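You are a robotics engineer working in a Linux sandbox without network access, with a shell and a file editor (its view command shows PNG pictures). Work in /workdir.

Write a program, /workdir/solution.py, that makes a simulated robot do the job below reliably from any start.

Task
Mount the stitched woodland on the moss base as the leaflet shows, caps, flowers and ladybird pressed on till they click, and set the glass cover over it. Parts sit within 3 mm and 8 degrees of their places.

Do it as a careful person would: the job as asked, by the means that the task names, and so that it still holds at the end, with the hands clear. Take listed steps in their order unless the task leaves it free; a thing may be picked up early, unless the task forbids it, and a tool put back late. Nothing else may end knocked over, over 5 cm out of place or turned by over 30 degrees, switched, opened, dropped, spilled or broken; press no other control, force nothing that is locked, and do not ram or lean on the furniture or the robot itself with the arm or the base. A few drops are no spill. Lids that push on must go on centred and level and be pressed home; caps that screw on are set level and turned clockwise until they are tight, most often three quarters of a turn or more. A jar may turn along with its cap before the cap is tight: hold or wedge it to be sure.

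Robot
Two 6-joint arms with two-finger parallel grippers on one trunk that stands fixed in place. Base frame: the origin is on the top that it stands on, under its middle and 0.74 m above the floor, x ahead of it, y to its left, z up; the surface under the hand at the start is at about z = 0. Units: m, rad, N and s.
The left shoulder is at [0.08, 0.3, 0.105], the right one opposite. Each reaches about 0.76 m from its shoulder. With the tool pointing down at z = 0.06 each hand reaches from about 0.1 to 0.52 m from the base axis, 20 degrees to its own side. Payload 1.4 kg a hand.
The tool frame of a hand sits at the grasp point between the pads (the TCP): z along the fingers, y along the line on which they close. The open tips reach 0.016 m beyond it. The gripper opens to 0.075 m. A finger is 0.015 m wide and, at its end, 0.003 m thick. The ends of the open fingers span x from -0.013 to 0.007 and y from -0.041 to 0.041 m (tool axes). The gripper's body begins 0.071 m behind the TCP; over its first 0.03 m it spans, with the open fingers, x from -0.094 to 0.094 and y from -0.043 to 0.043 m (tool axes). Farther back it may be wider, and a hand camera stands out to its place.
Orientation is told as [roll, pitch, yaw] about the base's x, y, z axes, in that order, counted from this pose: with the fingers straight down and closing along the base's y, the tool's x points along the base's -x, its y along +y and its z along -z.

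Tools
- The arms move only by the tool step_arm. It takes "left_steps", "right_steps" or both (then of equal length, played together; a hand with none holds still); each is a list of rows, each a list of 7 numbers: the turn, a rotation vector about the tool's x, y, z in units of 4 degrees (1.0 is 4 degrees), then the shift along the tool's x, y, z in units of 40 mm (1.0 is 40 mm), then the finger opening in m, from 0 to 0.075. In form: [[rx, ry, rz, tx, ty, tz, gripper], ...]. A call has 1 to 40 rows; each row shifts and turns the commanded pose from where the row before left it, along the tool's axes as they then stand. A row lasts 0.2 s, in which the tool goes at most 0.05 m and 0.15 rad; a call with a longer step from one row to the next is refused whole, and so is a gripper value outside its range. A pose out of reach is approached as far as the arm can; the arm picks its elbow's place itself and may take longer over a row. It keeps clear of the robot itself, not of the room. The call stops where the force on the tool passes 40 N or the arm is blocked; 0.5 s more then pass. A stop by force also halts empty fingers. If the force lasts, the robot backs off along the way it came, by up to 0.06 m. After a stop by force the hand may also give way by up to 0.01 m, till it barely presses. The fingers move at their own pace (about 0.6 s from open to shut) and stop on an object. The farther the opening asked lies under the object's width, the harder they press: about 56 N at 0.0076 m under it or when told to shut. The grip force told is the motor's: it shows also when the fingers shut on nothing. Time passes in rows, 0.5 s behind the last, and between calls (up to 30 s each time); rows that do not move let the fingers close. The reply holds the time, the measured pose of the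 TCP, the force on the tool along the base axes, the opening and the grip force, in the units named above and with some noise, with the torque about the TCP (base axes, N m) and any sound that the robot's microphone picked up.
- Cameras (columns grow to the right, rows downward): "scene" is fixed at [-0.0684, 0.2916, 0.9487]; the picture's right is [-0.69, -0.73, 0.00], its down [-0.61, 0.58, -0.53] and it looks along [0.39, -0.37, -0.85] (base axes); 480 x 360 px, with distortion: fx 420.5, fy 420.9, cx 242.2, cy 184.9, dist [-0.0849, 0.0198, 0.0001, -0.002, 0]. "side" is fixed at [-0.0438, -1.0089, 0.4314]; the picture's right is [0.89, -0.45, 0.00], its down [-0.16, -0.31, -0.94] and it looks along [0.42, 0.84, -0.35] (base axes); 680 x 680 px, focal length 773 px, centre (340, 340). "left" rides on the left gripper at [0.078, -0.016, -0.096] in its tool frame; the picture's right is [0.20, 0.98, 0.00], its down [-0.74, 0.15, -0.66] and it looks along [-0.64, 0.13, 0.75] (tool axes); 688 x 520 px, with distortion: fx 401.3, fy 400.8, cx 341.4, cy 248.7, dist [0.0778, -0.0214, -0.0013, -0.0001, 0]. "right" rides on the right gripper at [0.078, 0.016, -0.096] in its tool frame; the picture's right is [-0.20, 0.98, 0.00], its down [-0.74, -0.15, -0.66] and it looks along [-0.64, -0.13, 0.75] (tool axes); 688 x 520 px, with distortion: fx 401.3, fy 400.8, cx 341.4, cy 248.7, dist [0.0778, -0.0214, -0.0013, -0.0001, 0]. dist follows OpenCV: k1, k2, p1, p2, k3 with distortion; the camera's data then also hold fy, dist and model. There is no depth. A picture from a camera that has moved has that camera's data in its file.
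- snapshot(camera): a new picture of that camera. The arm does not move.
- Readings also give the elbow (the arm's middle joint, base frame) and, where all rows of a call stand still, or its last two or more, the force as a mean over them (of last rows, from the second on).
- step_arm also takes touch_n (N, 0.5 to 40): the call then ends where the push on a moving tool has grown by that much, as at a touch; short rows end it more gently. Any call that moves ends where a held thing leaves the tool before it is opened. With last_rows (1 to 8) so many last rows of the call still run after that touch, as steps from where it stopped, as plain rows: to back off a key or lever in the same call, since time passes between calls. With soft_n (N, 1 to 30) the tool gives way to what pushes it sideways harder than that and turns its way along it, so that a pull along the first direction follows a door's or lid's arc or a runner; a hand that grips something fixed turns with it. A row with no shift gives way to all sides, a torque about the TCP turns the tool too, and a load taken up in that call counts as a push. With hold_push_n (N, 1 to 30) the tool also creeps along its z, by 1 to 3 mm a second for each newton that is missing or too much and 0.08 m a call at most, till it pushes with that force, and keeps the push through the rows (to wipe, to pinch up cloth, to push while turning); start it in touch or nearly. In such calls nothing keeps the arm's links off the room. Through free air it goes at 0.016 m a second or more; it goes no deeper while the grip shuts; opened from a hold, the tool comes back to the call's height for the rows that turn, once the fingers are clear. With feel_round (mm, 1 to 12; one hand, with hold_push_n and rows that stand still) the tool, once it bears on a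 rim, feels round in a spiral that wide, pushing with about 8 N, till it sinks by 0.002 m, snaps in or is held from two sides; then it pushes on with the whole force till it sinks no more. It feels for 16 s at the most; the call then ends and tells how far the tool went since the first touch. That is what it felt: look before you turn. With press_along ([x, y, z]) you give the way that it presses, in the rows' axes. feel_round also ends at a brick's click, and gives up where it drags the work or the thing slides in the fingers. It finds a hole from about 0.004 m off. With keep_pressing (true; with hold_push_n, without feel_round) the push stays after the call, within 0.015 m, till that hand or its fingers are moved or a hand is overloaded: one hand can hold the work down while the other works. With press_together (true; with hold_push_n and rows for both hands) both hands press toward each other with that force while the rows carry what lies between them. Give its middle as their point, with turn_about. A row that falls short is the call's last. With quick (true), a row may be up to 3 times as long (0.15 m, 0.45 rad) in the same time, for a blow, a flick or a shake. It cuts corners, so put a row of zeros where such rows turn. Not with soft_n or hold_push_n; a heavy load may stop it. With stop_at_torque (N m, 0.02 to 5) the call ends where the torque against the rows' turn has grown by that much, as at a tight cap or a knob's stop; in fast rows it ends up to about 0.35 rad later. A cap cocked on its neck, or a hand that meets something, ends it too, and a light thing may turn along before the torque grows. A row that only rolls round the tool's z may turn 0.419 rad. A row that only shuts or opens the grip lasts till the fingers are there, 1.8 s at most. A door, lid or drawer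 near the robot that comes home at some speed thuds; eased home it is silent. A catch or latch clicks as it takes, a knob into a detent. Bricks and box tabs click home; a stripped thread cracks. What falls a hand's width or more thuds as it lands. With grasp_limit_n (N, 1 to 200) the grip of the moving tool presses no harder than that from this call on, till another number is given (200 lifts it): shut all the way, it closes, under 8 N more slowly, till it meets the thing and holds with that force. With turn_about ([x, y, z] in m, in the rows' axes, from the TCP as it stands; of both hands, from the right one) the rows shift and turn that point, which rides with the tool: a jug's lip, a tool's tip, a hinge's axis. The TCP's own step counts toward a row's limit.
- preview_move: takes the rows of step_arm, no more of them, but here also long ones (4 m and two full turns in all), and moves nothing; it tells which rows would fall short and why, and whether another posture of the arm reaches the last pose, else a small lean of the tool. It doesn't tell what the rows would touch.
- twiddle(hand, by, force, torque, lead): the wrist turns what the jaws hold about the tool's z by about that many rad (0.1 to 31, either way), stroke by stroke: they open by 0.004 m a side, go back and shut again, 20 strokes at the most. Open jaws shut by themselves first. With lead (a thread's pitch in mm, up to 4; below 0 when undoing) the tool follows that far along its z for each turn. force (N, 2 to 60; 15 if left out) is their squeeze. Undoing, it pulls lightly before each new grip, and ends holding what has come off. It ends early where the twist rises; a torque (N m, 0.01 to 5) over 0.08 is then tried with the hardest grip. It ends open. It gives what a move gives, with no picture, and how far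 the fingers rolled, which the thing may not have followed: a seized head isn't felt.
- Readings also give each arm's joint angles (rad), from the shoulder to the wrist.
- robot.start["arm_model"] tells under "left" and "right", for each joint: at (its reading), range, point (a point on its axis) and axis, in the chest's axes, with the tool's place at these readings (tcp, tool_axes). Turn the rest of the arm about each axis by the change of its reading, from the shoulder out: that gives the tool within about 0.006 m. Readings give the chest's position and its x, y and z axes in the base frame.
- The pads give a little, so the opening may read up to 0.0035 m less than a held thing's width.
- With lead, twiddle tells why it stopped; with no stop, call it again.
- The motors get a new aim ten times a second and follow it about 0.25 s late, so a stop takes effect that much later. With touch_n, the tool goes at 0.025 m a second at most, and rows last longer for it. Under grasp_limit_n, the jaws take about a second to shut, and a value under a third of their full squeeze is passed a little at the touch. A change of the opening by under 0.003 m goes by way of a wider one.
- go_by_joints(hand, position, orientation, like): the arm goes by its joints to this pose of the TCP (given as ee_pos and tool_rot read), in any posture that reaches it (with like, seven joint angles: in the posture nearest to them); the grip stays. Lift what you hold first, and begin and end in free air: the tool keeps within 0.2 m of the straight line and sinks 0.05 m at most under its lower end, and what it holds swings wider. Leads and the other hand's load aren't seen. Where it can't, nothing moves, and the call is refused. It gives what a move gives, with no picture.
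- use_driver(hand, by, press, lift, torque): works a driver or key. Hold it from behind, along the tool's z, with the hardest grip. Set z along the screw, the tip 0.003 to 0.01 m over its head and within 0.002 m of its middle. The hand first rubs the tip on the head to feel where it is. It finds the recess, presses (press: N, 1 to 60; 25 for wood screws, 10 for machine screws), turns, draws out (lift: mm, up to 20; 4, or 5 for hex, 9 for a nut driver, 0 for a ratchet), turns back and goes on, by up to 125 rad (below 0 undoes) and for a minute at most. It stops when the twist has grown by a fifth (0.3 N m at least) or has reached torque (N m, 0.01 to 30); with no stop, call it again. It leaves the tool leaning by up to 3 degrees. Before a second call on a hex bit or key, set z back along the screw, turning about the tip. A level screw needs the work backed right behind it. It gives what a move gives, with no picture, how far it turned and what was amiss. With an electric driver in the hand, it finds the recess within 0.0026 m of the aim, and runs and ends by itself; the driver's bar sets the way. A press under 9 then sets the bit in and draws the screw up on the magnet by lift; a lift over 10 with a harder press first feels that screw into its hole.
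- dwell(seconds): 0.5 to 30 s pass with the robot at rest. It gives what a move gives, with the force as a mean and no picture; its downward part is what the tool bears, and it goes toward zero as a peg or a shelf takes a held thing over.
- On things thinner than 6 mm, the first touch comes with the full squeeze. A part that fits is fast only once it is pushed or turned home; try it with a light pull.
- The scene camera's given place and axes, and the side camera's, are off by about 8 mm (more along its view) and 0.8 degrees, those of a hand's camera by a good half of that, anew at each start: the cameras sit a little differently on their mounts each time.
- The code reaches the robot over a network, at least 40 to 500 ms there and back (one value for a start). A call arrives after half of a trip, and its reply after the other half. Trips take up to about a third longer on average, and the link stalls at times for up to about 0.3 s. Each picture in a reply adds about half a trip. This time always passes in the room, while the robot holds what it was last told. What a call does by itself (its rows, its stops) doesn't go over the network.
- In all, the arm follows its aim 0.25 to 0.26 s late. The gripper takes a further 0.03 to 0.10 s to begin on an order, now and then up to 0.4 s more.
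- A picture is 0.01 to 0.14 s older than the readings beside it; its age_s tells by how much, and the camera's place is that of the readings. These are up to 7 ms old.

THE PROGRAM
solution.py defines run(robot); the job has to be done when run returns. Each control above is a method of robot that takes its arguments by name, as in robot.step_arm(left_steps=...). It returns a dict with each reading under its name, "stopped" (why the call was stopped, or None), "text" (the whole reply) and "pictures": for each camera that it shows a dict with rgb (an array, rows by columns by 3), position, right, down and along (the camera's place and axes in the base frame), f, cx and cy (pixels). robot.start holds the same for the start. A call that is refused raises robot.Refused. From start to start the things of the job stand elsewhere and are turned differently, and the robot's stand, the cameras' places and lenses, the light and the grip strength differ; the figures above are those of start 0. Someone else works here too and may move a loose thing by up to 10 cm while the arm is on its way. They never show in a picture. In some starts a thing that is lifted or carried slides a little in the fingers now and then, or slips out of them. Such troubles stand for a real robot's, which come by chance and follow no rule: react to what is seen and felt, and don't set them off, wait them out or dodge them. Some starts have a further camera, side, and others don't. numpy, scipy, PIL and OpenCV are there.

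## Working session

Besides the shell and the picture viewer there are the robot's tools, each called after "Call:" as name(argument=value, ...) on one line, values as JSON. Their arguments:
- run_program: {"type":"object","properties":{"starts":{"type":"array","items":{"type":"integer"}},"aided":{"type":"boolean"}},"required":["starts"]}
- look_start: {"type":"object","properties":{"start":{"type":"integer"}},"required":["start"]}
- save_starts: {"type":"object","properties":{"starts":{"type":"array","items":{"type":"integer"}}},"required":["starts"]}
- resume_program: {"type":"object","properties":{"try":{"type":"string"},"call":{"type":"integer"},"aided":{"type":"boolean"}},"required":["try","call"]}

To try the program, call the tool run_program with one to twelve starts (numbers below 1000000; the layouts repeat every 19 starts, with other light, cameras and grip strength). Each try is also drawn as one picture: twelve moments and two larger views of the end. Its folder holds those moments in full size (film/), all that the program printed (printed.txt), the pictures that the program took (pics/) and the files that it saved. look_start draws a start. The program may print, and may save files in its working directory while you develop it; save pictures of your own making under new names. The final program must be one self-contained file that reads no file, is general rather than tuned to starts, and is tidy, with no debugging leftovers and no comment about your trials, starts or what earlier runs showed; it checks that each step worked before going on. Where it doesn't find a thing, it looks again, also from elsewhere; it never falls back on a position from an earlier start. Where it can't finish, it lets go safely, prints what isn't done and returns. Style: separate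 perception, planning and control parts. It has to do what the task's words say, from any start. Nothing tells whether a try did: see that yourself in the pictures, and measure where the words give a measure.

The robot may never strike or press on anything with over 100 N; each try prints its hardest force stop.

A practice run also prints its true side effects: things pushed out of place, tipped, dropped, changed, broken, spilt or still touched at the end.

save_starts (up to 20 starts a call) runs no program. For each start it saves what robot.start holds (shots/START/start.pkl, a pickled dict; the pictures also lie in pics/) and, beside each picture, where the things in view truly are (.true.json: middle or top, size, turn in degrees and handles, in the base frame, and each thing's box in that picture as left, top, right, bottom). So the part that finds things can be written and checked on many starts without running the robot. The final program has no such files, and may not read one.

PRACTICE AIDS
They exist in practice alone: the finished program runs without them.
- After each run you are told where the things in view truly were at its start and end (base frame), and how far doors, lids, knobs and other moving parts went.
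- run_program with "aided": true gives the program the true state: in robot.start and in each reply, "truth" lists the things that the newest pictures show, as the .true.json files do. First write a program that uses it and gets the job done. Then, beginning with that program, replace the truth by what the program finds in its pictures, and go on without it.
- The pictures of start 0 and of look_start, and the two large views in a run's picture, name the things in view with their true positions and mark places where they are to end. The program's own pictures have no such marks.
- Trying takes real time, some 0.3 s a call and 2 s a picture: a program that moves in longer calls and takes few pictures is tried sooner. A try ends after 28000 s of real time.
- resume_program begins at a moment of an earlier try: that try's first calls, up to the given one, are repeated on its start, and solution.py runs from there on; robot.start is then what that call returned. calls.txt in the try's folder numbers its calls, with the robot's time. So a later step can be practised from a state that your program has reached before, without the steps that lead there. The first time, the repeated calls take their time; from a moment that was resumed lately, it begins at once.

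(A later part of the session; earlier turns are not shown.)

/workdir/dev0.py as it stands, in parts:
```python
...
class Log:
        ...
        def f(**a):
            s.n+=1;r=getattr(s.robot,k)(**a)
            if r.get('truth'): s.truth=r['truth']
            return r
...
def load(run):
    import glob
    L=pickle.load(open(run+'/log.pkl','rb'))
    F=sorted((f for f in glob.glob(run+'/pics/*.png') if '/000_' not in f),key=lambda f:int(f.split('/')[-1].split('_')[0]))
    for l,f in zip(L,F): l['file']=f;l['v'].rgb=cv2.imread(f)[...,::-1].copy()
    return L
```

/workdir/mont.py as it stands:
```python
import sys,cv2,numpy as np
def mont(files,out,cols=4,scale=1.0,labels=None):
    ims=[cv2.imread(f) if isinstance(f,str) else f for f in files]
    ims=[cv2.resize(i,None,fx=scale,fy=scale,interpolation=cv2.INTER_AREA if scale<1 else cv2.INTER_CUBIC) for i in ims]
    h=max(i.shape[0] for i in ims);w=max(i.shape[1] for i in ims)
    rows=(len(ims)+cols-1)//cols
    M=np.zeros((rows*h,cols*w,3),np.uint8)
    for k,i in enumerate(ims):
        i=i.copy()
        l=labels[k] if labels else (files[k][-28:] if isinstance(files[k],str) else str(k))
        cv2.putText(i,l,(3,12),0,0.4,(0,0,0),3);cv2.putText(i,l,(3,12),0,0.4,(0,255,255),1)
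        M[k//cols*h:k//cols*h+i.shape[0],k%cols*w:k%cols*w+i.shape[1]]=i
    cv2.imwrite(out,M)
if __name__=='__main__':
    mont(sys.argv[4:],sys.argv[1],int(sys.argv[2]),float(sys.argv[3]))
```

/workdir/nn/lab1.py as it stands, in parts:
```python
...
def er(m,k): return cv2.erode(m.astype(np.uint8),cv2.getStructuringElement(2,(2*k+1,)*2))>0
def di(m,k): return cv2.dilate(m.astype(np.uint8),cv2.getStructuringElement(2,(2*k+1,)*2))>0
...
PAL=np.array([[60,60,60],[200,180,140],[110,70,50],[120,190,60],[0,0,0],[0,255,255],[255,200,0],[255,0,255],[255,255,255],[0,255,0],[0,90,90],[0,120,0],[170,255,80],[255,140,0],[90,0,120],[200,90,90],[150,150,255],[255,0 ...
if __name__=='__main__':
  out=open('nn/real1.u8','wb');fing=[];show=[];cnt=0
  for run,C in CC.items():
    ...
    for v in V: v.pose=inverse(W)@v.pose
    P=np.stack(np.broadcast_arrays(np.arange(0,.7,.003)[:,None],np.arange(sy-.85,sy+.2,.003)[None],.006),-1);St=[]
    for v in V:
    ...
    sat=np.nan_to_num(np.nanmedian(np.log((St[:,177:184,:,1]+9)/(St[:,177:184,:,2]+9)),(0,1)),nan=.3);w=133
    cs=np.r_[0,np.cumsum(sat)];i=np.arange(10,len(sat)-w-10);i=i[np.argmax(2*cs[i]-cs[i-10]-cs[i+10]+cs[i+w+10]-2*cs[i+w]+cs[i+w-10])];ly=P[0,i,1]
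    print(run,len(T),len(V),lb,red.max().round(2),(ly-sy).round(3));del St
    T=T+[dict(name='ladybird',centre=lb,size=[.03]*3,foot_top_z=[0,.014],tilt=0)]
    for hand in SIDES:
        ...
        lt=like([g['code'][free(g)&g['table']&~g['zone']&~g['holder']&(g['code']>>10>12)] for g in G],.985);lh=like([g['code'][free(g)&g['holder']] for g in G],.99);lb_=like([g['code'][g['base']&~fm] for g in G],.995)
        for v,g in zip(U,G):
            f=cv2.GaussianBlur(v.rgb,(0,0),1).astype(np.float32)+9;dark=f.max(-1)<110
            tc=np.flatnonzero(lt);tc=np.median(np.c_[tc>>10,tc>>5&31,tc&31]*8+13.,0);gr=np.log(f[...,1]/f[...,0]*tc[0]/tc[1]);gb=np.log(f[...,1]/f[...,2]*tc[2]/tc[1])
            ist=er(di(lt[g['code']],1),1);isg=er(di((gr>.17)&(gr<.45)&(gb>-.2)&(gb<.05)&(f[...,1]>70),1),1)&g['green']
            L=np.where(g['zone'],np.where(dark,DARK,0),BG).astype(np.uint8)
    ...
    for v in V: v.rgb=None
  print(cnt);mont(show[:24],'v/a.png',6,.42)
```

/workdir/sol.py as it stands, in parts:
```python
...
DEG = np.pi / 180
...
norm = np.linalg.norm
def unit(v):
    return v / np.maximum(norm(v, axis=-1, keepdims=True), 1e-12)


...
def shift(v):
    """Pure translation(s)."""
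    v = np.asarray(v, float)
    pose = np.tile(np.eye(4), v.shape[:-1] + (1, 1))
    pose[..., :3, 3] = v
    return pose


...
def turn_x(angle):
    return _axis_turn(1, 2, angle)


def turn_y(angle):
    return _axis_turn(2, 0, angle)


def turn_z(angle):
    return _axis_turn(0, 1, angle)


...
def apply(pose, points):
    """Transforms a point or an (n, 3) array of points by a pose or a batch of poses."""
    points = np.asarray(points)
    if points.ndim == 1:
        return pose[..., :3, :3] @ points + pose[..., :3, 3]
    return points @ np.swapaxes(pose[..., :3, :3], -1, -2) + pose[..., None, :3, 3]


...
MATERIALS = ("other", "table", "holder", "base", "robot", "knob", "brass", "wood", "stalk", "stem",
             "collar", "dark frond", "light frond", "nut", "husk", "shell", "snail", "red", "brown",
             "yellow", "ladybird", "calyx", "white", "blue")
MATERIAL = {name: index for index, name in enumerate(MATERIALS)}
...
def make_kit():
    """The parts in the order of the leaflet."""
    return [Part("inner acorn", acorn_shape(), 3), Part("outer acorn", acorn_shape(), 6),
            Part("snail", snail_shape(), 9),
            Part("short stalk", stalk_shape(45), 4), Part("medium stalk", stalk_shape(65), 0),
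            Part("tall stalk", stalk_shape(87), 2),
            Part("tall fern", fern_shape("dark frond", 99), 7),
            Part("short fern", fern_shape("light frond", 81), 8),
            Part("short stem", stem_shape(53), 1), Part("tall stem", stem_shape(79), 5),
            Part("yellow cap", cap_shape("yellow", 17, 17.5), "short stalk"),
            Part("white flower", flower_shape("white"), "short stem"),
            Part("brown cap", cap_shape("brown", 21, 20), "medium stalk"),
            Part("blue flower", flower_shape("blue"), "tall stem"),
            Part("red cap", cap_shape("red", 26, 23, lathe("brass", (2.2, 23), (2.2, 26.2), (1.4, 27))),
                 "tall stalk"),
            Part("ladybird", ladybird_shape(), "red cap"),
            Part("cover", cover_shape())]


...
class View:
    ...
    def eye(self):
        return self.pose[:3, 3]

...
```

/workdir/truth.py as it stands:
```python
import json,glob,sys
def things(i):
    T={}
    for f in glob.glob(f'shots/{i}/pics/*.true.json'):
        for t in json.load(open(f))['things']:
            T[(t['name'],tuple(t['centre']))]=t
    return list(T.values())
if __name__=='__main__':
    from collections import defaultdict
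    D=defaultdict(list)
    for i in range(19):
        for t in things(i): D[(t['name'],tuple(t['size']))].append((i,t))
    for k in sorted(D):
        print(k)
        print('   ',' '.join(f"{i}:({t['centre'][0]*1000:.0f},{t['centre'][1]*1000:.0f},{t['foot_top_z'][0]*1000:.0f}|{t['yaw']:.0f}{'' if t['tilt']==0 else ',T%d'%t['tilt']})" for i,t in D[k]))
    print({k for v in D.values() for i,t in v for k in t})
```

View /workdir/v/a.png

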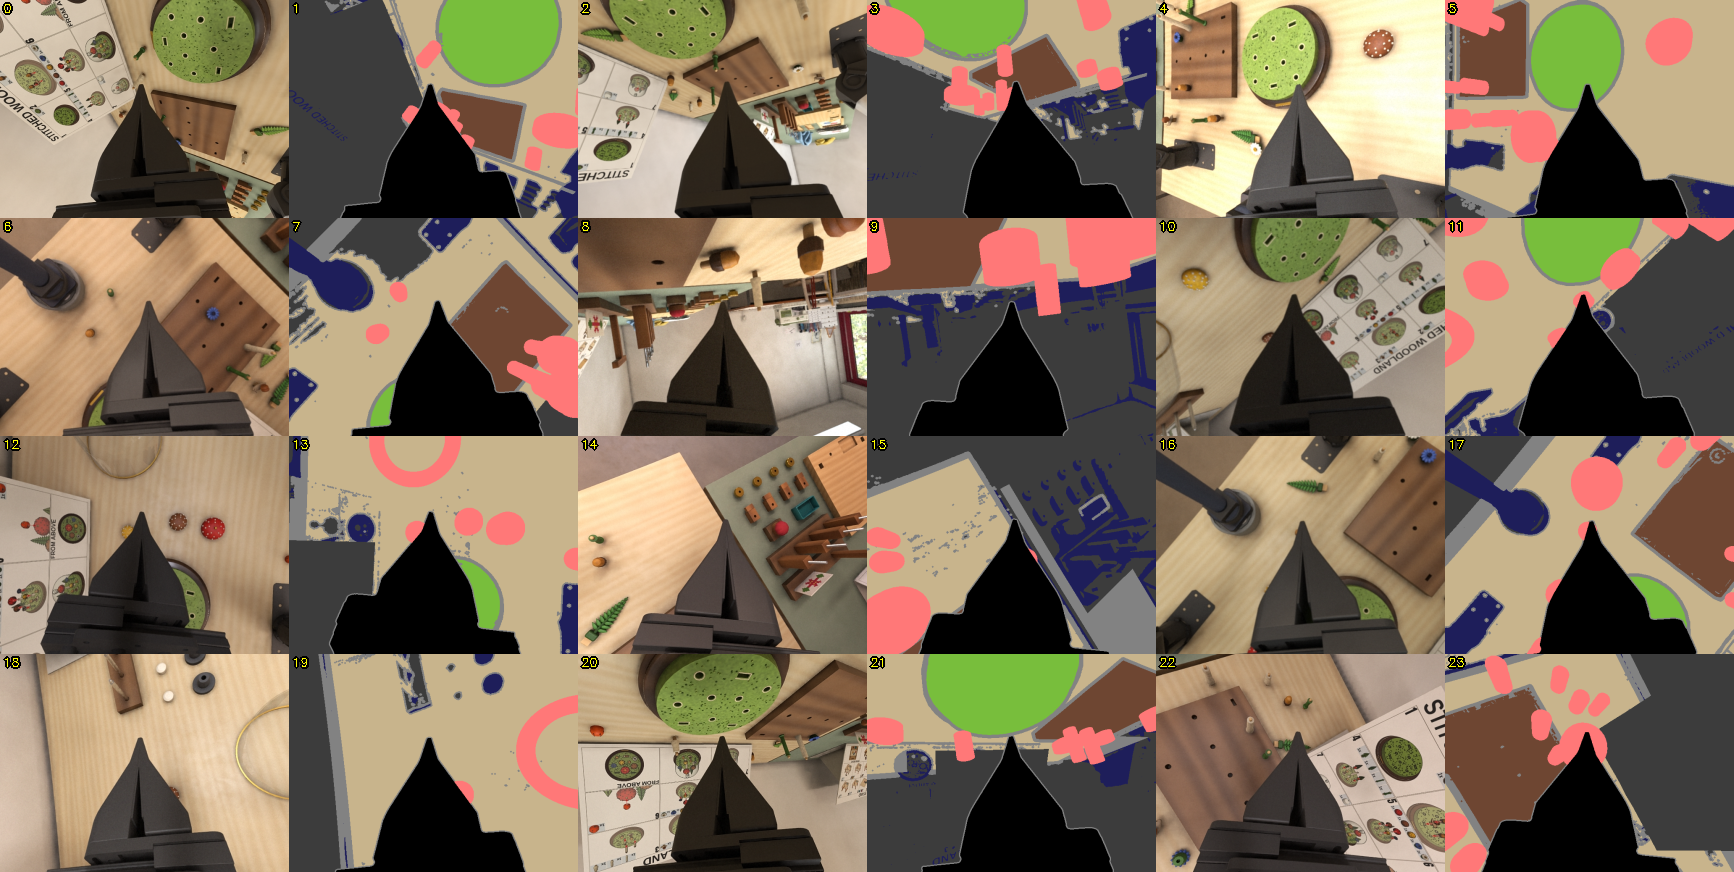

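```bash
cd /workdir && python3 - <<'E'
s=open('nn/lab1.py').read()
s=s.replace("i=i[np.argmax(2*cs[i]-cs[i-10]-cs[i+10]+cs[i+w+10]-2*cs[i+w]+cs[i+w-10])]","i=i[np.argmin(cs[i+w]-cs[i])]")
s=s.replace(",.006),-1);St=[]",",.006),-1);St=[];P[(abs(P[...,0]-.337)<.113)&(abs(P[...,1]-sy+.035)<.135),2]=.028")
s=s.replace(";del St\n",""";med=np.nan_to_num(np.nanmedian(St,0)).astype(np.uint8)
    ch=np.nan_to_num(np.nanmedian(np.log((St[...,0]+9)/(St[...,2]+9))-np.nanmedian(np.log((St[...,0]+9)/(St[...,2]+9)),(1,2))[:,None,None],0));del St
    ch=np.clip(ch*100+128,0,255).astype(np.uint8);d=ch.astype(np.float32)-cv2.medianBlur(ch,23)
    for t in T+[dict(centre=lb,size=[.02],name='')]:
        r=norm(P[...,:2]-t['centre'][:2],axis=-1);d[abs(r-.094)<.01 if t['name']=='glass cover' else r<(.04 if 'fern' in t['name'] else t['size'][0]/2+.006)]=0
    d[(P[...,0]>.505)&(P[...,1]>ly-.04)&(P[...,1]<ly+.43)|(P[...,0]<.1)&(abs(abs(P[...,1])-.3)<.11)|(P[...,0]<.05)|(P[...,0]>.66)|(P[...,1]>sy+.175)]=0
    d=abs(cv2.GaussianBlur(d,(0,0),3));ms=P.reshape(-1,3)[d.argmax()];T=T+[dict(name='missing',centre=ms,size=[.044]*3,foot_top_z=[ms[2]-.01,ms[2]+.012],tilt=0)]
    j,k=np.unravel_index(d.argmax(),d.shape);cv2.circle(med,(int(k),int(j)),10,(255,0,255));cv2.line(med,(int(i),170),(int(i)+w,170),(255,0,255));ort.append(med[...,::-1])
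""").replace("show=[];","show=[];ort=[];")
s=s.replace("isg=er(di((gr>.17)&(gr<.45)&(gb>-.2)&(gb<.05)&(f[...,1]>70),1),1)","isg=er(di((abs(np.log(f[...,:2]/f[...,1:])-gc).max(-1)<.07)&(f[...,1]>50),1),1)")
s=s.replace("        for v,g in zip(U,G):\n","""        gp=np.concatenate([v.rgb[g['sure']&free(g)] for v,g in zip(U,G)]+[[[100,110,90]]])+9.;gp=gp[gp[:,1]>gp[:,0]*.92];gc=np.median(np.log(gp[:,:2]/gp[:,1:]),0)
        for v,g in zip(U,G):\n""")
s=s.replace("mont(show[:24],'v/a.png',6,.42)","mont(show[12:24],'v/b.png',6,.42);mont(ort,'v/a.png',5)")
open('nn/lab1.py','w').write(s)
E
(python3 nn/lab1.py > tmp/lab1.log 2>&1 &) ; cat > nn/sprites.py <<'E'
"""detailed synthetic pictures of the parts, labelled with the silhouettes of the plain models"""
import sys;sys.path.insert(0,'/workdir')
from dev0 import *
rng=np.random.default_rng(0);D=.17
COL=dict(wood=(176,124,72),stalk=(222,196,152),stem=(62,96,36),collar0=(42,66,30),collar1=(56,78,26),frond0=(58,100,38),frond1=(98,134,40),nut=(180,112,42),husk=(72,44,28),shell=(142,70,36),snail=(160,128,94),red=(200,38,36),brown=(135,66,40),yellow=(228,160,32),ladybird=(225,66,22),calyx=(58,92,36),white=(238,220,200),blue=(66,84,156),brass=(170,116,34),dot=(236,212,182),black=(36,26,22),navy=(36,30,58),gold=(226,158,34),under=(215,185,140))
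def rev(prof,smooth=0,f=None):
    prof=np.array(prof,float);s=np.r_[0,np.cumsum(norm(np.diff(prof,axis=0),axis=1))];t=np.arange(0,s[-1],D)
    r,z=np.interp(t,s,prof[:,0]),np.interp(t,s,prof[:,1]);dr,dz=np.gradient(r),np.gradient(z)
    if smooth:
        from scipy.ndimage import gaussian_filter1d as g;dr,dz=g(dr,smooth/D),g(dz,smooth/D)
    n=(2*np.pi*r/D).astype(int)+1;i=np.repeat(np.arange(len(t)),n);a=np.concatenate([np.arange(k)*2*np.pi/k for k in n]);rr=r[i]*(1 if f is None else f(a))
    return np.c_[rr*np.cos(a),rr*np.sin(a),z[i]],unit(np.c_[dz[i]*np.cos(a),dz[i]*np.sin(a),-dr[i]])
def ball(r): a=np.linspace(-np.pi/2,np.pi/2,12);return rev(np.c_[r*np.cos(a),r*np.sin(a)],.3)
def tf(s,T,sc=(1,1,1)): return apply(T,s[0]*sc),unit(s[1]/sc)@T[:3,:3].T
def poly(V,rounding=0):
    h=ConvexHull(V);P=[];N=[];vn=np.zeros_like(V)
    for s,e in zip(h.simplices,h.equations): vn[s]+=e[:3]*norm(np.cross(V[s[1]]-V[s[0]],V[s[2]]-V[s[0]]))
    for s,e in zip(h.simplices,h.equations):
        k=int(norm(np.cross(V[s[1]]-V[s[0]],V[s[2]]-V[s[0]]))/D**2*1.2)+3;w=rng.dirichlet([1,1,1],k);P.append(w@V[s]);N.append(unit(e[:3]*(1-rounding)+rounding*w@unit(vn[s])))
    return np.vstack(P),np.vstack(N)
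def prof(piece):
    V=piece[1][::24]*1000;return [(0,V[0,2])]+[(v[0],v[2]) for v in V]+([(0,V[-1,2])] if V[-1,0]>.01 else [])
def spindle(L,w): return rev([(0,0),(w*.7,L*.15),(w,L*.42),(w*.75,L*.72),(0.2,L)],.7)
def detail(p):
    k=p.shape.kind;S=p.shape.pieces;H=p.shape.height*1000;M=lambda i:MATERIALS[S[i][0]];O=[]
    if k in('stalk','stem','acorn'): O=[(M(i),rev(prof(S[i]),.3)) for i in range(len(S))]
    if k=='fern':
        j=int(H<90);O=[('wood',poly(S[0][1]*1000)),('collar%d'%j,poly(S[1][1]*1000,1)),('collar%d'%j,rev([(2.6,24),(1.1,H),(0,H)]))]
        n=10 if j==0 else 9
        for t in np.linspace(0,1,n):
            for s in(1,-1):
                L=18-13.5*t;a=(70-40*t**1.5)*DEG;O.append(('frond%d'%j,tf(spindle(L,3.0),shift([s*-.3,0,29.8+(H-38)*t])@turn_y(s*a),(1,.85,1))))
    if k=='snail':
        O=[('wood',poly(S[0][1]*1000)),('snail',poly(S[1][1]*1000,.8))]
        for s in(1,-1):
            V=S[2][1]*1000;V=V[V[:,1]>0];V=np.vstack([V,V[-4:]*[1.25,0,1]+[.5,-.5,0]])*[1,s,1];P,N=poly(V,.9)
            rr=np.hypot(P[:,0]+4.5,P[:,2]-26);ph=np.log(rr+.5)*9-np.arctan2(P[:,2]-26,P[:,0]+4.5);N=unit(N+.5*(np.sin(ph)*abs(N[:,1])/(rr+.3))[:,None]*((P-[-4.5,0,26])*[1,0,1]))
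            O+=[('shell',(P,N)),('husk',tf(ball(1),shift([-4.5,s*6.2,26]))),('snail',tf(rev([(.65,0),(.65,7),(0,7)]),shift([16,s*2,17.5])@turn_y(.45)@turn_x(-s*.25)))]
    hole=lambda r:rev([(0,6),(r,6),(r,0)])
    if k=='cap':
        pr=prof(S[0]);R=pr[1][0];h=pr[-1][1];O=[(M(0),rev(pr[1:],1.5)),('UNDER',rev([(3.2,0),(R,0)])),('husk',hole(3.2))]
        for e,n in((.17,11),(.55,8),(.9,5)):
            for a in np.arange(n)*2*np.pi/n+rng.uniform(0,1)+rng.normal(0,.06,n): O.append(('dot',tf(ball(1.55),shift([(R-.45)*np.cos(e)*np.cos(a),(R-.45)*np.cos(e)*np.sin(a),8+(h-8.45)*np.sin(e)]))))
        if len(S)>1: O.append(('brass',rev(prof(S[1]),.5)))
    if k=='ladybird':
        O=[('ladybird',rev([(2.4,0)]+prof(S[0])[1:],1)),('husk',hole(2.4)),('black',tf(ball(3.2),shift([6.6,0,4])))]
        for x,y,z in((4.3,3.5,11.4),(-2,5,11.6),(-1,8.4,6.5)): O+=[('black',tf(ball(1.25),shift([x,s*y,z]))) for s in(1,-1)]
    if k=='flower':
        O=[('calyx',rev([(3.2,0),(8.7,0),(12,10.5),(0,10.5)],f=lambda a:1.02-.05*abs(np.sin(6*a)))),('black',hole(3.2))];c='gold' if M(1)=='white' else 'navy'
        for a in np.arange(12)*np.pi/6: O.append((M(1),tf(rev([(0,1),(2.4,5),(3.1,10),(2.4,12.8),(.3,15)],.4),shift([0,0,12.5])@turn_z(a)@turn_y(np.pi/2),(.72,1,1))))
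        for a in np.arange(7)*np.pi/3: O.append((c,tf(ball(1.9),shift([3*np.cos(a)*(a>0),3*np.sin(a),15.3]))))
    return O
K={p.name:p for p in make_kit()}
SETS=[[n] for n in K if n not in('cover','outer acorn')]+[[K[n].seat,n] for n in K if isinstance(K[n].seat,str) and n!='ladybird']+[['tall stalk','red cap','ladybird']]
def sprites(names,count,k=3.):
    O=[];pieces=[];z=0
    for n in names:
        O+=[(c,tf(s,shift([0,0,z]))) for c,s in detail(K[n])];pieces+=[(m,V*1000+[0,0,z]) for m,V in K[n].shape.pieces[:None if n==names[-1] else -1]];z+=K[n].shape.pieces[-1][1][:,2].min()*1000
    P=np.vstack([s[0] for c,s in O]).astype(np.float32);N=np.vstack([s[1] for c,s in O]).astype(np.float32);cols=sorted({c for c,s in O});C=np.concatenate([np.full(len(s[0]),cols.index(c)) for c,s in O])
    out=[]
    for it in range(count):
        planted=pieces[0][0]==MATERIAL['wood'] and (len(names)>1 or rng.random()<.25)
        up=planted or rng.random()<(.15 if 'fern' in names[0] else .65)
        el=np.arcsin(rng.uniform(-.05,1)) if up and rng.random()<.6 else rng.uniform(.7,1.55) if up else np.arcsin(rng.uniform(-1,1)*(1 if rng.random()<.5 else .7));az=rng.uniform(0,7)
        if 'fern' in names[0] and not up and rng.random()<.7: az=np.pi/2+rng.normal(0,.5)
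        e=np.array([np.cos(el)*np.cos(az),np.cos(el)*np.sin(az),np.sin(el)]);r=unit(np.cross(Z,e));R=np.array([r,np.cross(-e,r),-e]).astype(np.float32)
        sel=np.flatnonzero((N@e>-.25)&((P[:,2]>=12) if planted else True));L=P[sel]@R.T;lo=L[:,:2].min(0)-1.5;px=np.rint((L[:,:2]-lo)*k).astype(int);w,h=px.max(0)+5
        o=np.argsort(-L[:,2]);idx=np.full((h,w),-1);idx[px[o,1],px[o,0]]=sel[o];m=idx>=0;n=N[idx];p=P[idx];dep=np.where(m,p@R[2],1e3).astype(np.float32)
        main=[c for c in cols if c in('red','brown','yellow')]
        alb=np.array([(np.array(COL[(main[0] if rng.random()<.6 else 'under') if c=='UNDER' else c])/255.)**2.2*np.exp(rng.normal(0,.1)+rng.normal(0,.04,3)) for c in cols])[C[idx]]
        U=Z if up else unit(e+rng.normal(0,.6,3));amb=rng.uniform(.15,.5);li=amb+(rng.uniform(.55,.85)-amb)*(n@U*.5+.5);sp=0
        for j in range(2):
            l=unit(U+rng.normal(0,.8,3));a=rng.uniform(0,.45);li=li+a*np.maximum(n@l,0);sp=sp+a*rng.uniform(0,.15)*np.maximum(n@unit(l+e),0)**rng.uniform(6,30)
        ao=0
        for d in rng.normal(0,6,(14,2)).astype(int): ao=ao+np.clip((dep-np.roll(dep,d,(0,1)))*.3-.4,0,1)/14
        li=li*(1-rng.uniform(.3,1)*cv2.blur((ao*m).astype(np.float32),(3,3)))
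        hgt=p@U-(P[sel]@U).min();li=li*(1-rng.uniform(0,.55)*np.exp(-np.maximum(hgt,0)/rng.uniform(3,12)))
        tex=sum(np.sin(p@rng.normal(0,.9,3)+rng.uniform(0,7)) for _ in range(8))*rng.uniform(.005,.035)
        sp=sp*np.where(np.array([c=='brass' for c in cols])[C[idx]],12,1)+rng.uniform(0,.012)*np.maximum(n@U,0)**2
        rgb=np.clip((alb*(li*(1+tex))[...,None]+sp[...,None]*[1,.85,.7])**(1/2.2)*200,0,255)*m[...,None]
        lab=np.zeros((h*2,w*2),np.uint8)
        for mat,V in (pieces[planted:] if el>0 else pieces[planted:][::-1]): cv2.fillConvexPoly(lab,cv2.convexHull(np.rint((((V@R.T)[:,:2]-lo)*k*2+.5)*16).astype(np.int32)),int(mat),8,4)
        out.append((names,np.dstack([rgb,m*255]).astype(np.uint8),cv2.imencode('.png',lab)[1]))
    return out
if __name__=='__main__':
    A=[]
    for s in SETS: A+=sprites(s,30 if len(s)>1 else 200 if s[0] in('snail','inner acorn') else 110)
    pickle.dump(A,open('nn/sprites.pkl','wb'));print(len(A))
    from mont import mont
    mont([np.where(a[1][...,3:]>0,cv2.convertScaleAbs(a[1][...,2::-1],alpha=1.275),np.uint8([130,170,205])) for a in A[::50]],'v/c.png',14,.75,['']*99)
E
time python3 nn/sprites.py; sleep 20; cat tmp/lab1.log | grep -v -i warn | tail -3
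```

```text
2010
  print(run,len(T),len(V),lb,red.max().round(2),(ly-sy).round(3));med=np.nan_to_num(np.nanmedian(St,0)).astype(np.uint8)
  ch=np.nan_to_num(np.nanmedian(np.log((St[...,0]+9)/(St[...,2]+9))-np.nanmedian(np.log((St[...,0]+9)/(St[...,2]+9)),(1,2))[:,None,None],0));del St
  return fnb._ureduce(a, func=_nanmedian, keepdims=keepdims,
real	0m48.326s
user	0m46.968s
sys	0m0.732s
```

View /workdir/v/c.png

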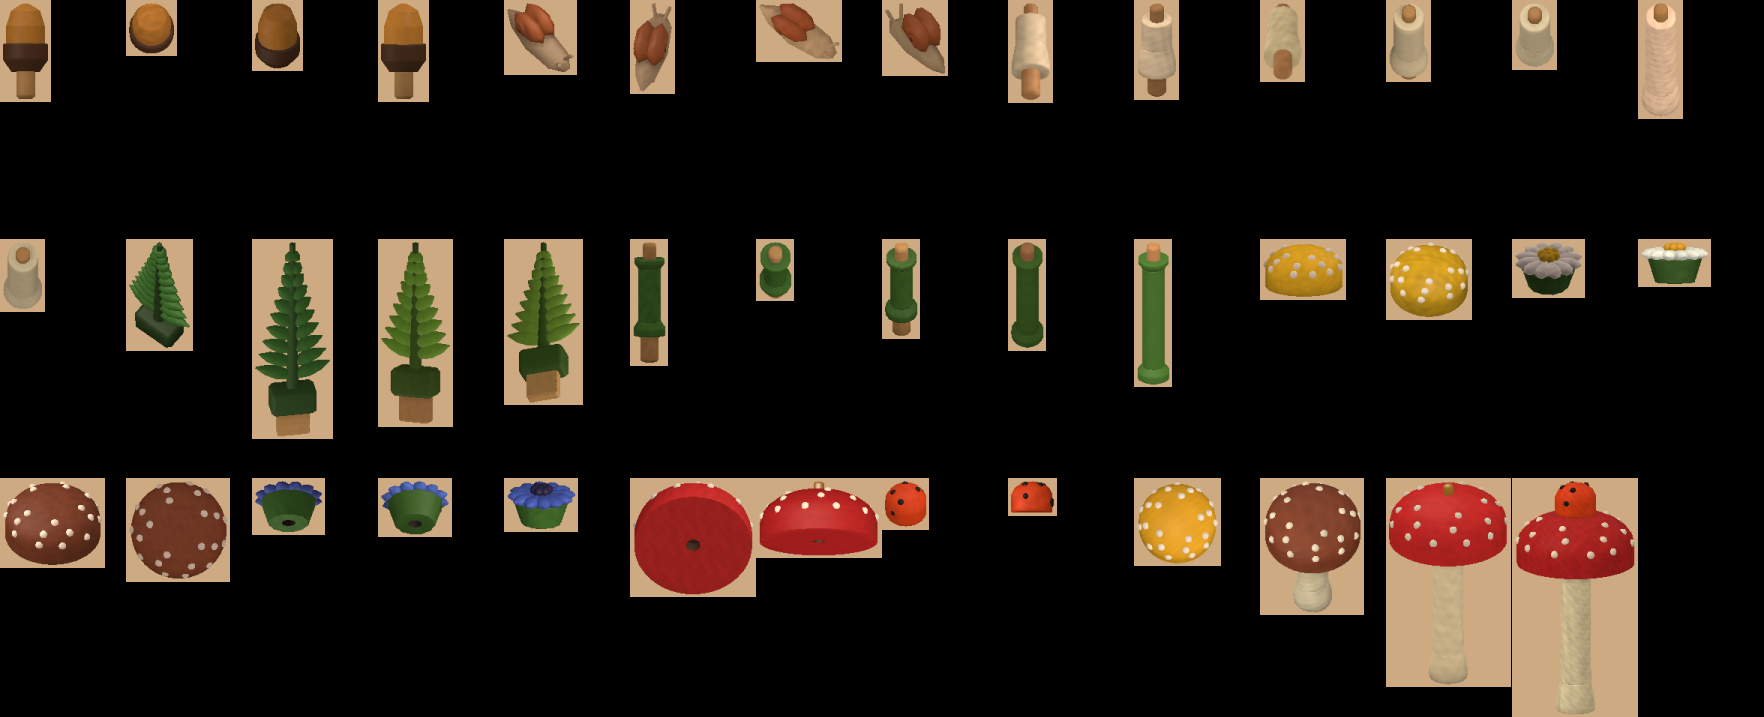

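View /workdir/v/a.png

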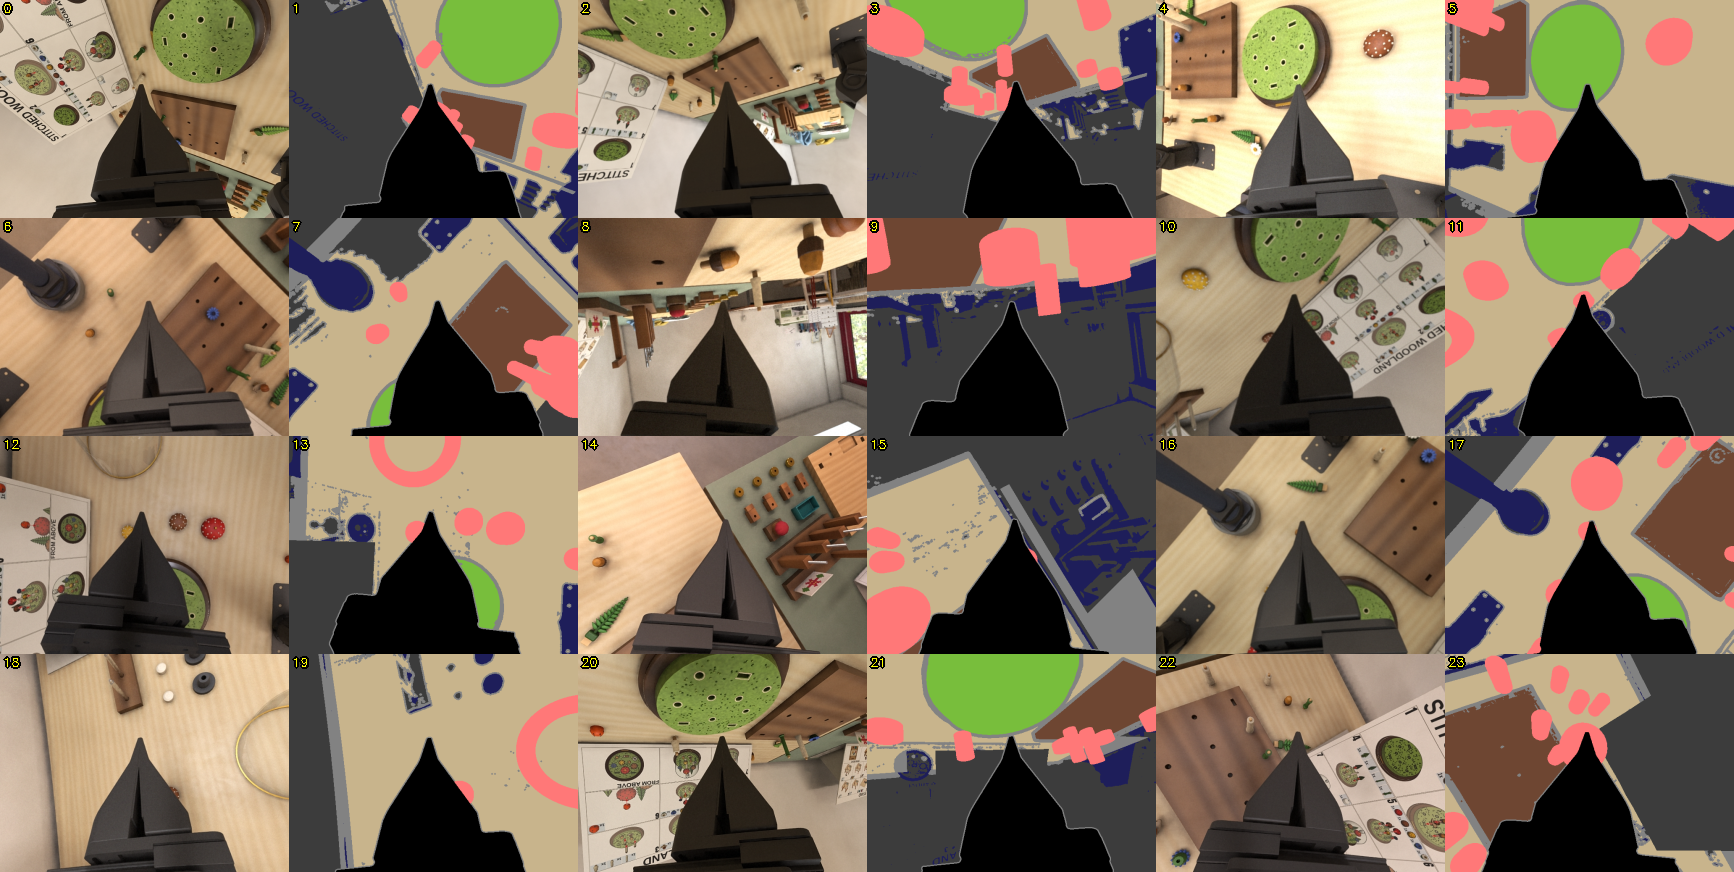

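```bash
cd /workdir && sed -i 's/((.17,11),(.55,8),(.9,5))/((.28,11),(.68,8),(1.05,4))/' nn/sprites.py && python3 nn/sprites.py && cat > nn/train.py <<'E'
"""python3 nn/train.py OUT STEPS LR INIT|- real files(name:weight)..."""
import sys;sys.path.insert(0,'/workdir')
from dev0 import *
from numpy.lib.stride_tricks import sliding_window_view as swv
import ctypes;ctypes.CDLL('libc.so.6').mallopt(-3,1<<30);ctypes.CDLL('libc.so.6').mallopt(-1,1<<30)
rng=np.random.default_rng();f32=np.float32;N=96;K=24
LAY=[(3,12,24),(1,96,32),(3,32,32),(1,128,48),(3,48,48),(1,192,40),(3,40,40),(1,40,48),(3,48,32),(3,32,24),(3,24,32),(1,32,K)]
LUT=(np.log(np.arange(256)+16.)-4.8).astype(f32);MIX=np.array([[.6,.6,.6],[3,-3,0],[0,3,-3]],f32)
def prep(rgb): return cv2.transform(cv2.LUT(rgb,LUT),MIX)
def cols(x):
    n,h,w,c=x.shape;p=np.zeros((n,h+2,w+2,c),f32);p[:,1:-1,1:-1]=x
    return swv(p,(3,3,c),(1,2,3)).reshape(-1,9*c)
def s2d(x): n,h,w,c=x.shape;return x.reshape(n,h//2,2,w//2,2*c).swapaxes(2,3).reshape(n,h//2,w//2,4*c)
def d2s(x): n,h,w,c=x.shape;return x.reshape(n,h,w,2,c//2).swapaxes(2,3).reshape(n,2*h,2*w,c//4)
def up(x): return x.repeat(2,2).repeat(2,1)
def dn(g): g=g[:,::2]+g[:,1::2];return g[:,:,::2]+g[:,:,1::2]
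def net(W,x,G=None):
    T={}
    def L(i,x,relu=True):
        c=cols(x) if LAY[i][0]==3 else x.reshape(-1,x.shape[-1]);y=c@W[i][:-1];y+=W[i][-1]
        if relu: np.maximum(y,0,out=y)
        if G: T[i]=(c,y if relu else None)
        return y.reshape(*x.shape[:3],-1)
    def B(i,g):
        c,y=T[i];s=g.shape;g=g.reshape(-1,s[-1])
        if y is not None: g=g*(y>0)
        G[i][:-1]+=c.T@g;G[i][-1]+=np.ones(len(g),f32)@g;k,ci,co=LAY[i]
        if i: return (g@W[i][:-1].T if k==1 else cols(g.reshape(s))@W[i][:-1].reshape(9,ci,co)[::-1].swapaxes(1,2).reshape(-1,ci)).reshape(*s[:3],-1)
    a=L(0,s2d(x));b=L(1,s2d(a));b=b+L(2,b);c=L(3,s2d(b));c=c+L(4,c);d=L(5,s2d(c));d=d+L(6,d)
    out=L(11,L(10,a+up(L(9,b+up(L(8,c+up(L(7,d))))))),False)
    def back(g):
        ga=B(10,B(11,g));gb=B(9,dn(ga));gc=B(8,dn(gb));gd=B(7,dn(gc))
        gc+=d2s(B(5,gd+B(6,gd)));gb+=d2s(B(3,gc+B(4,gc)));ga+=d2s(B(1,gb+B(2,gb)));B(0,ga)
    return out,back
HARD=np.zeros((256,K),f32);HARD[:K]=np.eye(K)/4
def grad(out,lab):
    z=np.ascontiguousarray(out.reshape(-1,K).T);z-=z.max(0);np.maximum(z,-30,out=z);p=np.exp(z,out=z);p/=p.sum(0)
    l=s2d(lab[...,None]).reshape(-1,4).T;i=np.arange(p.shape[1]);g=p*((l!=255).sum(0)*.25).astype(f32);loss=0
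    for r in l:
        k=r<K;g[r[k],i[k]]-=.25;loss-=np.log(p[r[k],i[k]]).sum()/4
    for code,S in((24,[0,1,2,3,4]),(25,[0,4])):
        w=((l==code).sum(0)*.25).astype(f32);g[S]-=p[S]*(w/p[S].sum(0))
    pl=((l>4)&(l<K)).any(0);g*=np.maximum(np.where(pl,f32(1),f32(.4)),np.minimum(20*p[5:].sum(0),1))
    return np.ascontiguousarray(g.T).reshape(out.shape),loss/len(i)
class Data:
    def __init__(s,files):
        s.R=[np.memmap(f.split(':')[0],np.uint8,'r').reshape(-1,520,688,4) for f in files];w=np.array([float(f.split(':')[1]) for f in files]);s.w=w/w.sum();s.info={}
        s.S=[(a[1],cv2.imdecode(a[2],0)) for a in pickle.load(open('/workdir/nn/sprites.pkl','rb'))]
    def get(s):
        U=rng.uniform;r=rng.choice(len(s.R),p=s.w);k=rng.integers(len(s.R[r]));R=np.asarray(s.R[r][k])
        if (r,k) not in s.info:
            q=R[::4,::4];t=q[(q[...,3]==1)&(q[...,0]>=q[...,1])][:,:3];t=np.median(t,0) if len(t)>50 else np.array([210,175,130.])
            if t[0]>250: t=np.maximum(t,t[2]*np.array([1.45,1.27,1]))
            s.info[r,k]=(t/[225,188,140],[rng.permutation(np.argwhere(q[...,3]==c))[:12]*4 for c in np.unique(q[...,3]) if 4<c<K])
        gain,spots=s.info[r,k];real=len(spots) and U()<.6;n=N if U()<.6 else int(N*U(.7,1.4))
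        for _ in range(3):
            y,x=spots[rng.integers(len(spots))][0]-n//2+rng.integers(-30,30,2) if real else (rng.integers(-20,540-n),rng.integers(-20,708-n))
            y,x=min(max(y,0),520-n),min(max(x,0),688-n);C=R[y:y+n,x:x+n];l=C[::12,::12,3]
            if real or ((l==4)|(l==255)).mean()<.7 and ((l==1).mean()<.97 or U()<.5): break
        im=C[...,:3].astype(f32);lab=C[...,3].copy()
        if n!=N: im=cv2.resize(im,(N,N));lab=cv2.resize(lab,(N,N),interpolation=cv2.INTER_NEAREST_EXACT)
        sig=U(.3,1.);noise=np.empty((N,N,3),f32);cv2.randn(noise.reshape(N,-1),0,1);noise=cv2.GaussianBlur(noise+noise[...,:1]*f32(U(0,1.5)),(3,3),U(.3,.7));grain=noise*f32(U(0,3.5));gain=gain*np.exp(rng.normal(-.03,.1))
        def over(rgb,a,shadow):
            nonlocal im
            if shadow:
                sh=cv2.resize(cv2.GaussianBlur(cv2.warpAffine(a,np.array([[.25,0,U(-1,1)-.37],[0,.25,U(-1,1)-.37]]),(N//4,N//4)),(0,0),U(.4,2.5)),(N,N));im*=(1-f32(shadow)*sh)[...,None]
            a=a[...,None];im=im*(1-a)+rgb+grain*a
        if U()<.07:
            rad=U(50,300);an=U(0,7);asp=U(.25,1);yy,xx=np.mgrid[:N,:N].astype(f32)-f32(U(10,86));t=U(0,7)
            u=xx*f32(np.cos(an))+yy*f32(np.sin(an))+f32(rad*np.cos(t));v=(yy*f32(np.cos(an))-xx*f32(np.sin(an)))/f32(asp)+f32(rad*np.sin(t));h=np.hypot(u,v)+.01;d=(h-rad)*h/(np.hypot(u,v/asp)+.01);w=rad/94*1.5
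            a=cv2.GaussianBlur(np.clip(w+.5-abs(d),0,1),(0,0),sig);sh=U(.6,1.05)+U(0,.6)*np.exp(-(d/w*1.5)**2)*(.5+.5*np.sin(u/rad*5+an))**2;hz=U(0,.3)
            over(((a*sh)[...,None]*([165,112,30]*gain)*(1-hz)+a[...,None]*hz*170*gain).astype(f32),a,U(0,.4));lab[abs(d)<w]=6
        c=U(15,81,2);sc=np.exp(U(np.log(.7),np.log(3.8)))/3
        for j in range(rng.choice([0,0,0,1] if real else [0,1,1,2,2,3,4])):
            S,Ls=s.S[rng.integers(len(s.S))];h,w=S.shape[:2];z=sc*U(.85,1.15);c=U(10,86,2) if U()<.6 else c+rng.normal(0,50*sc,2)
            M=cv2.getRotationMatrix2D((0,0),U(0,360),z);M[:,2]=c-M[:,:2]@[w/2,h*U(.1,.9)]
            if z<.8: S=cv2.GaussianBlur(S,(0,0),.35/z)
            P=cv2.GaussianBlur(cv2.warpAffine(S,M,(N,N)).astype(f32),(0,0),sig);M[:,2]-=M[:,:2]@[.25,.25];M[:,:2]/=2;l=cv2.warpAffine(Ls,M,(N,N),flags=cv2.INTER_NEAREST)
            over(P[...,:3]*(1.275*gain).astype(f32),np.ascontiguousarray(P[...,3])/255,U(0,.55) if U()<.7 else 0);lab=np.where(l>0,l,lab)
        if not real and U()<.25:
            F=np.asarray(s.R[0][rng.integers(len(s.R[0]))])[150:350,240:440]
            for j in range(rng.integers(1,3)):
                M=cv2.getRotationMatrix2D((0,0),U(0,360),U(.6,1.3));M[:,2]=c+rng.normal(0,22,2)-M[:,:2]@[100,60];a=cv2.GaussianBlur(cv2.warpAffine((F[...,3]==4).astype(f32),M,(N,N)),(0,0),sig+.3)
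                over(cv2.warpAffine(cv2.erode(F[...,:3],None),M,(N,N))*a[...,None],a,U(0,.4));lab[a>.5]=4
        if U()<.25: im=cv2.GaussianBlur(im,(0,0),U(.4,1.))
        m=np.eye(3)+(np.eye(3)-1/3)*rng.normal(0,.09);m=m*np.exp(rng.normal(0,.15)+rng.normal(0,.035,3))[:,None]
        im=cv2.transform(im,np.c_[m,np.full(3,rng.normal(0,4))])+noise[::-1]*f32(max(U(-2,3),0));im=np.clip(im,0,255).astype(np.uint8)
        if U()<.5: im,lab=im[::-1],lab[::-1]
        if U()<.5: im,lab=im[:,::-1],lab[:,::-1]
        if U()<.5: im,lab=im.swapaxes(0,1),lab.T
        return np.ascontiguousarray(im),lab
def ortho(g):
    x=g/(norm(g)+1e-12);t=x.shape[0]>x.shape[1];x=x.T if t else x
    for _ in range(5): a=x@x.T;x=3.4445*x+(-4.775*a+2.0315*a@a)@x
    return x.T if t else x
if __name__=='__main__':
    name,steps,lr0,init=sys.argv[1],int(sys.argv[2]),float(sys.argv[3]),sys.argv[4];D=Data(sys.argv[5:])
    W=pickle.load(open(init,'rb')) if init!='-' else [np.vstack([rng.normal(0,(1.2/(k*k*a))**.5,(k*k*a,b)),np.zeros(b)]).astype(f32) for k,a,b in LAY]
    Mo=[w*0 for w in W];V=[w*0 for w in W];t0=time.time();acc=[]
    for it in range(1,steps+1):
        G=[w*0 for w in W]
        for mb in range(8):
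            b=[D.get() for _ in range(2)];out,back=net(W,np.array([prep(x[0]) for x in b]),G);g,l=grad(out,np.array([x[1] for x in b]));back(g);acc.append(l)
        lr=lr0*min(it/100,1,(steps-it+1)/steps/.7);gn=np.sqrt(sum((g*g).sum() for g in G))
        for i,(w,g,m,v) in enumerate(zip(W,G,Mo,V)):
            g/=gn;m+=.08*(g-m);v+=.01*(g*g-v);u=m/(np.sqrt(v/(1-.99**it))+1e-9)
            if i<len(W)-1: u[:-1]=ortho((.92*m+.08*g)[:-1])*(.25*max(w.shape)**.5)
            else: u*=2
            w[:-1]*=1-lr*.03;w-=lr*u
        if it%250==0 or it==20: print(it,round(time.time()-t0),np.mean(acc).round(4),flush=True);acc=[];pickle.dump(W,open(name,'wb'))
E
(nohup python3 nn/train.py nn/w1.pkl 9000 .004 - nn/real1.u8:1 > tmp/train1.log 2>&1 &); cat > t7.py <<'E'
import sys;sys.path.insert(0,'nn')
from train import *
from lab1 import PAL
D=Data(sys.argv[1:]);t=time.time();B=[D.get() for _ in range(54)];print((time.time()-t)/54)
cv2.imwrite('v/c.png',np.vstack([np.hstack([np.vstack([b[0],PAL[b[1]]]) for b in B[i:i+18]]) for i in (0,18,36)])[...,::-1])
E
python3 t7.py nn/real1.u8:1; sleep 15; cat tmp/train1.log
```

```text
2010
0.0035033932438603152
20 3 2.786
```

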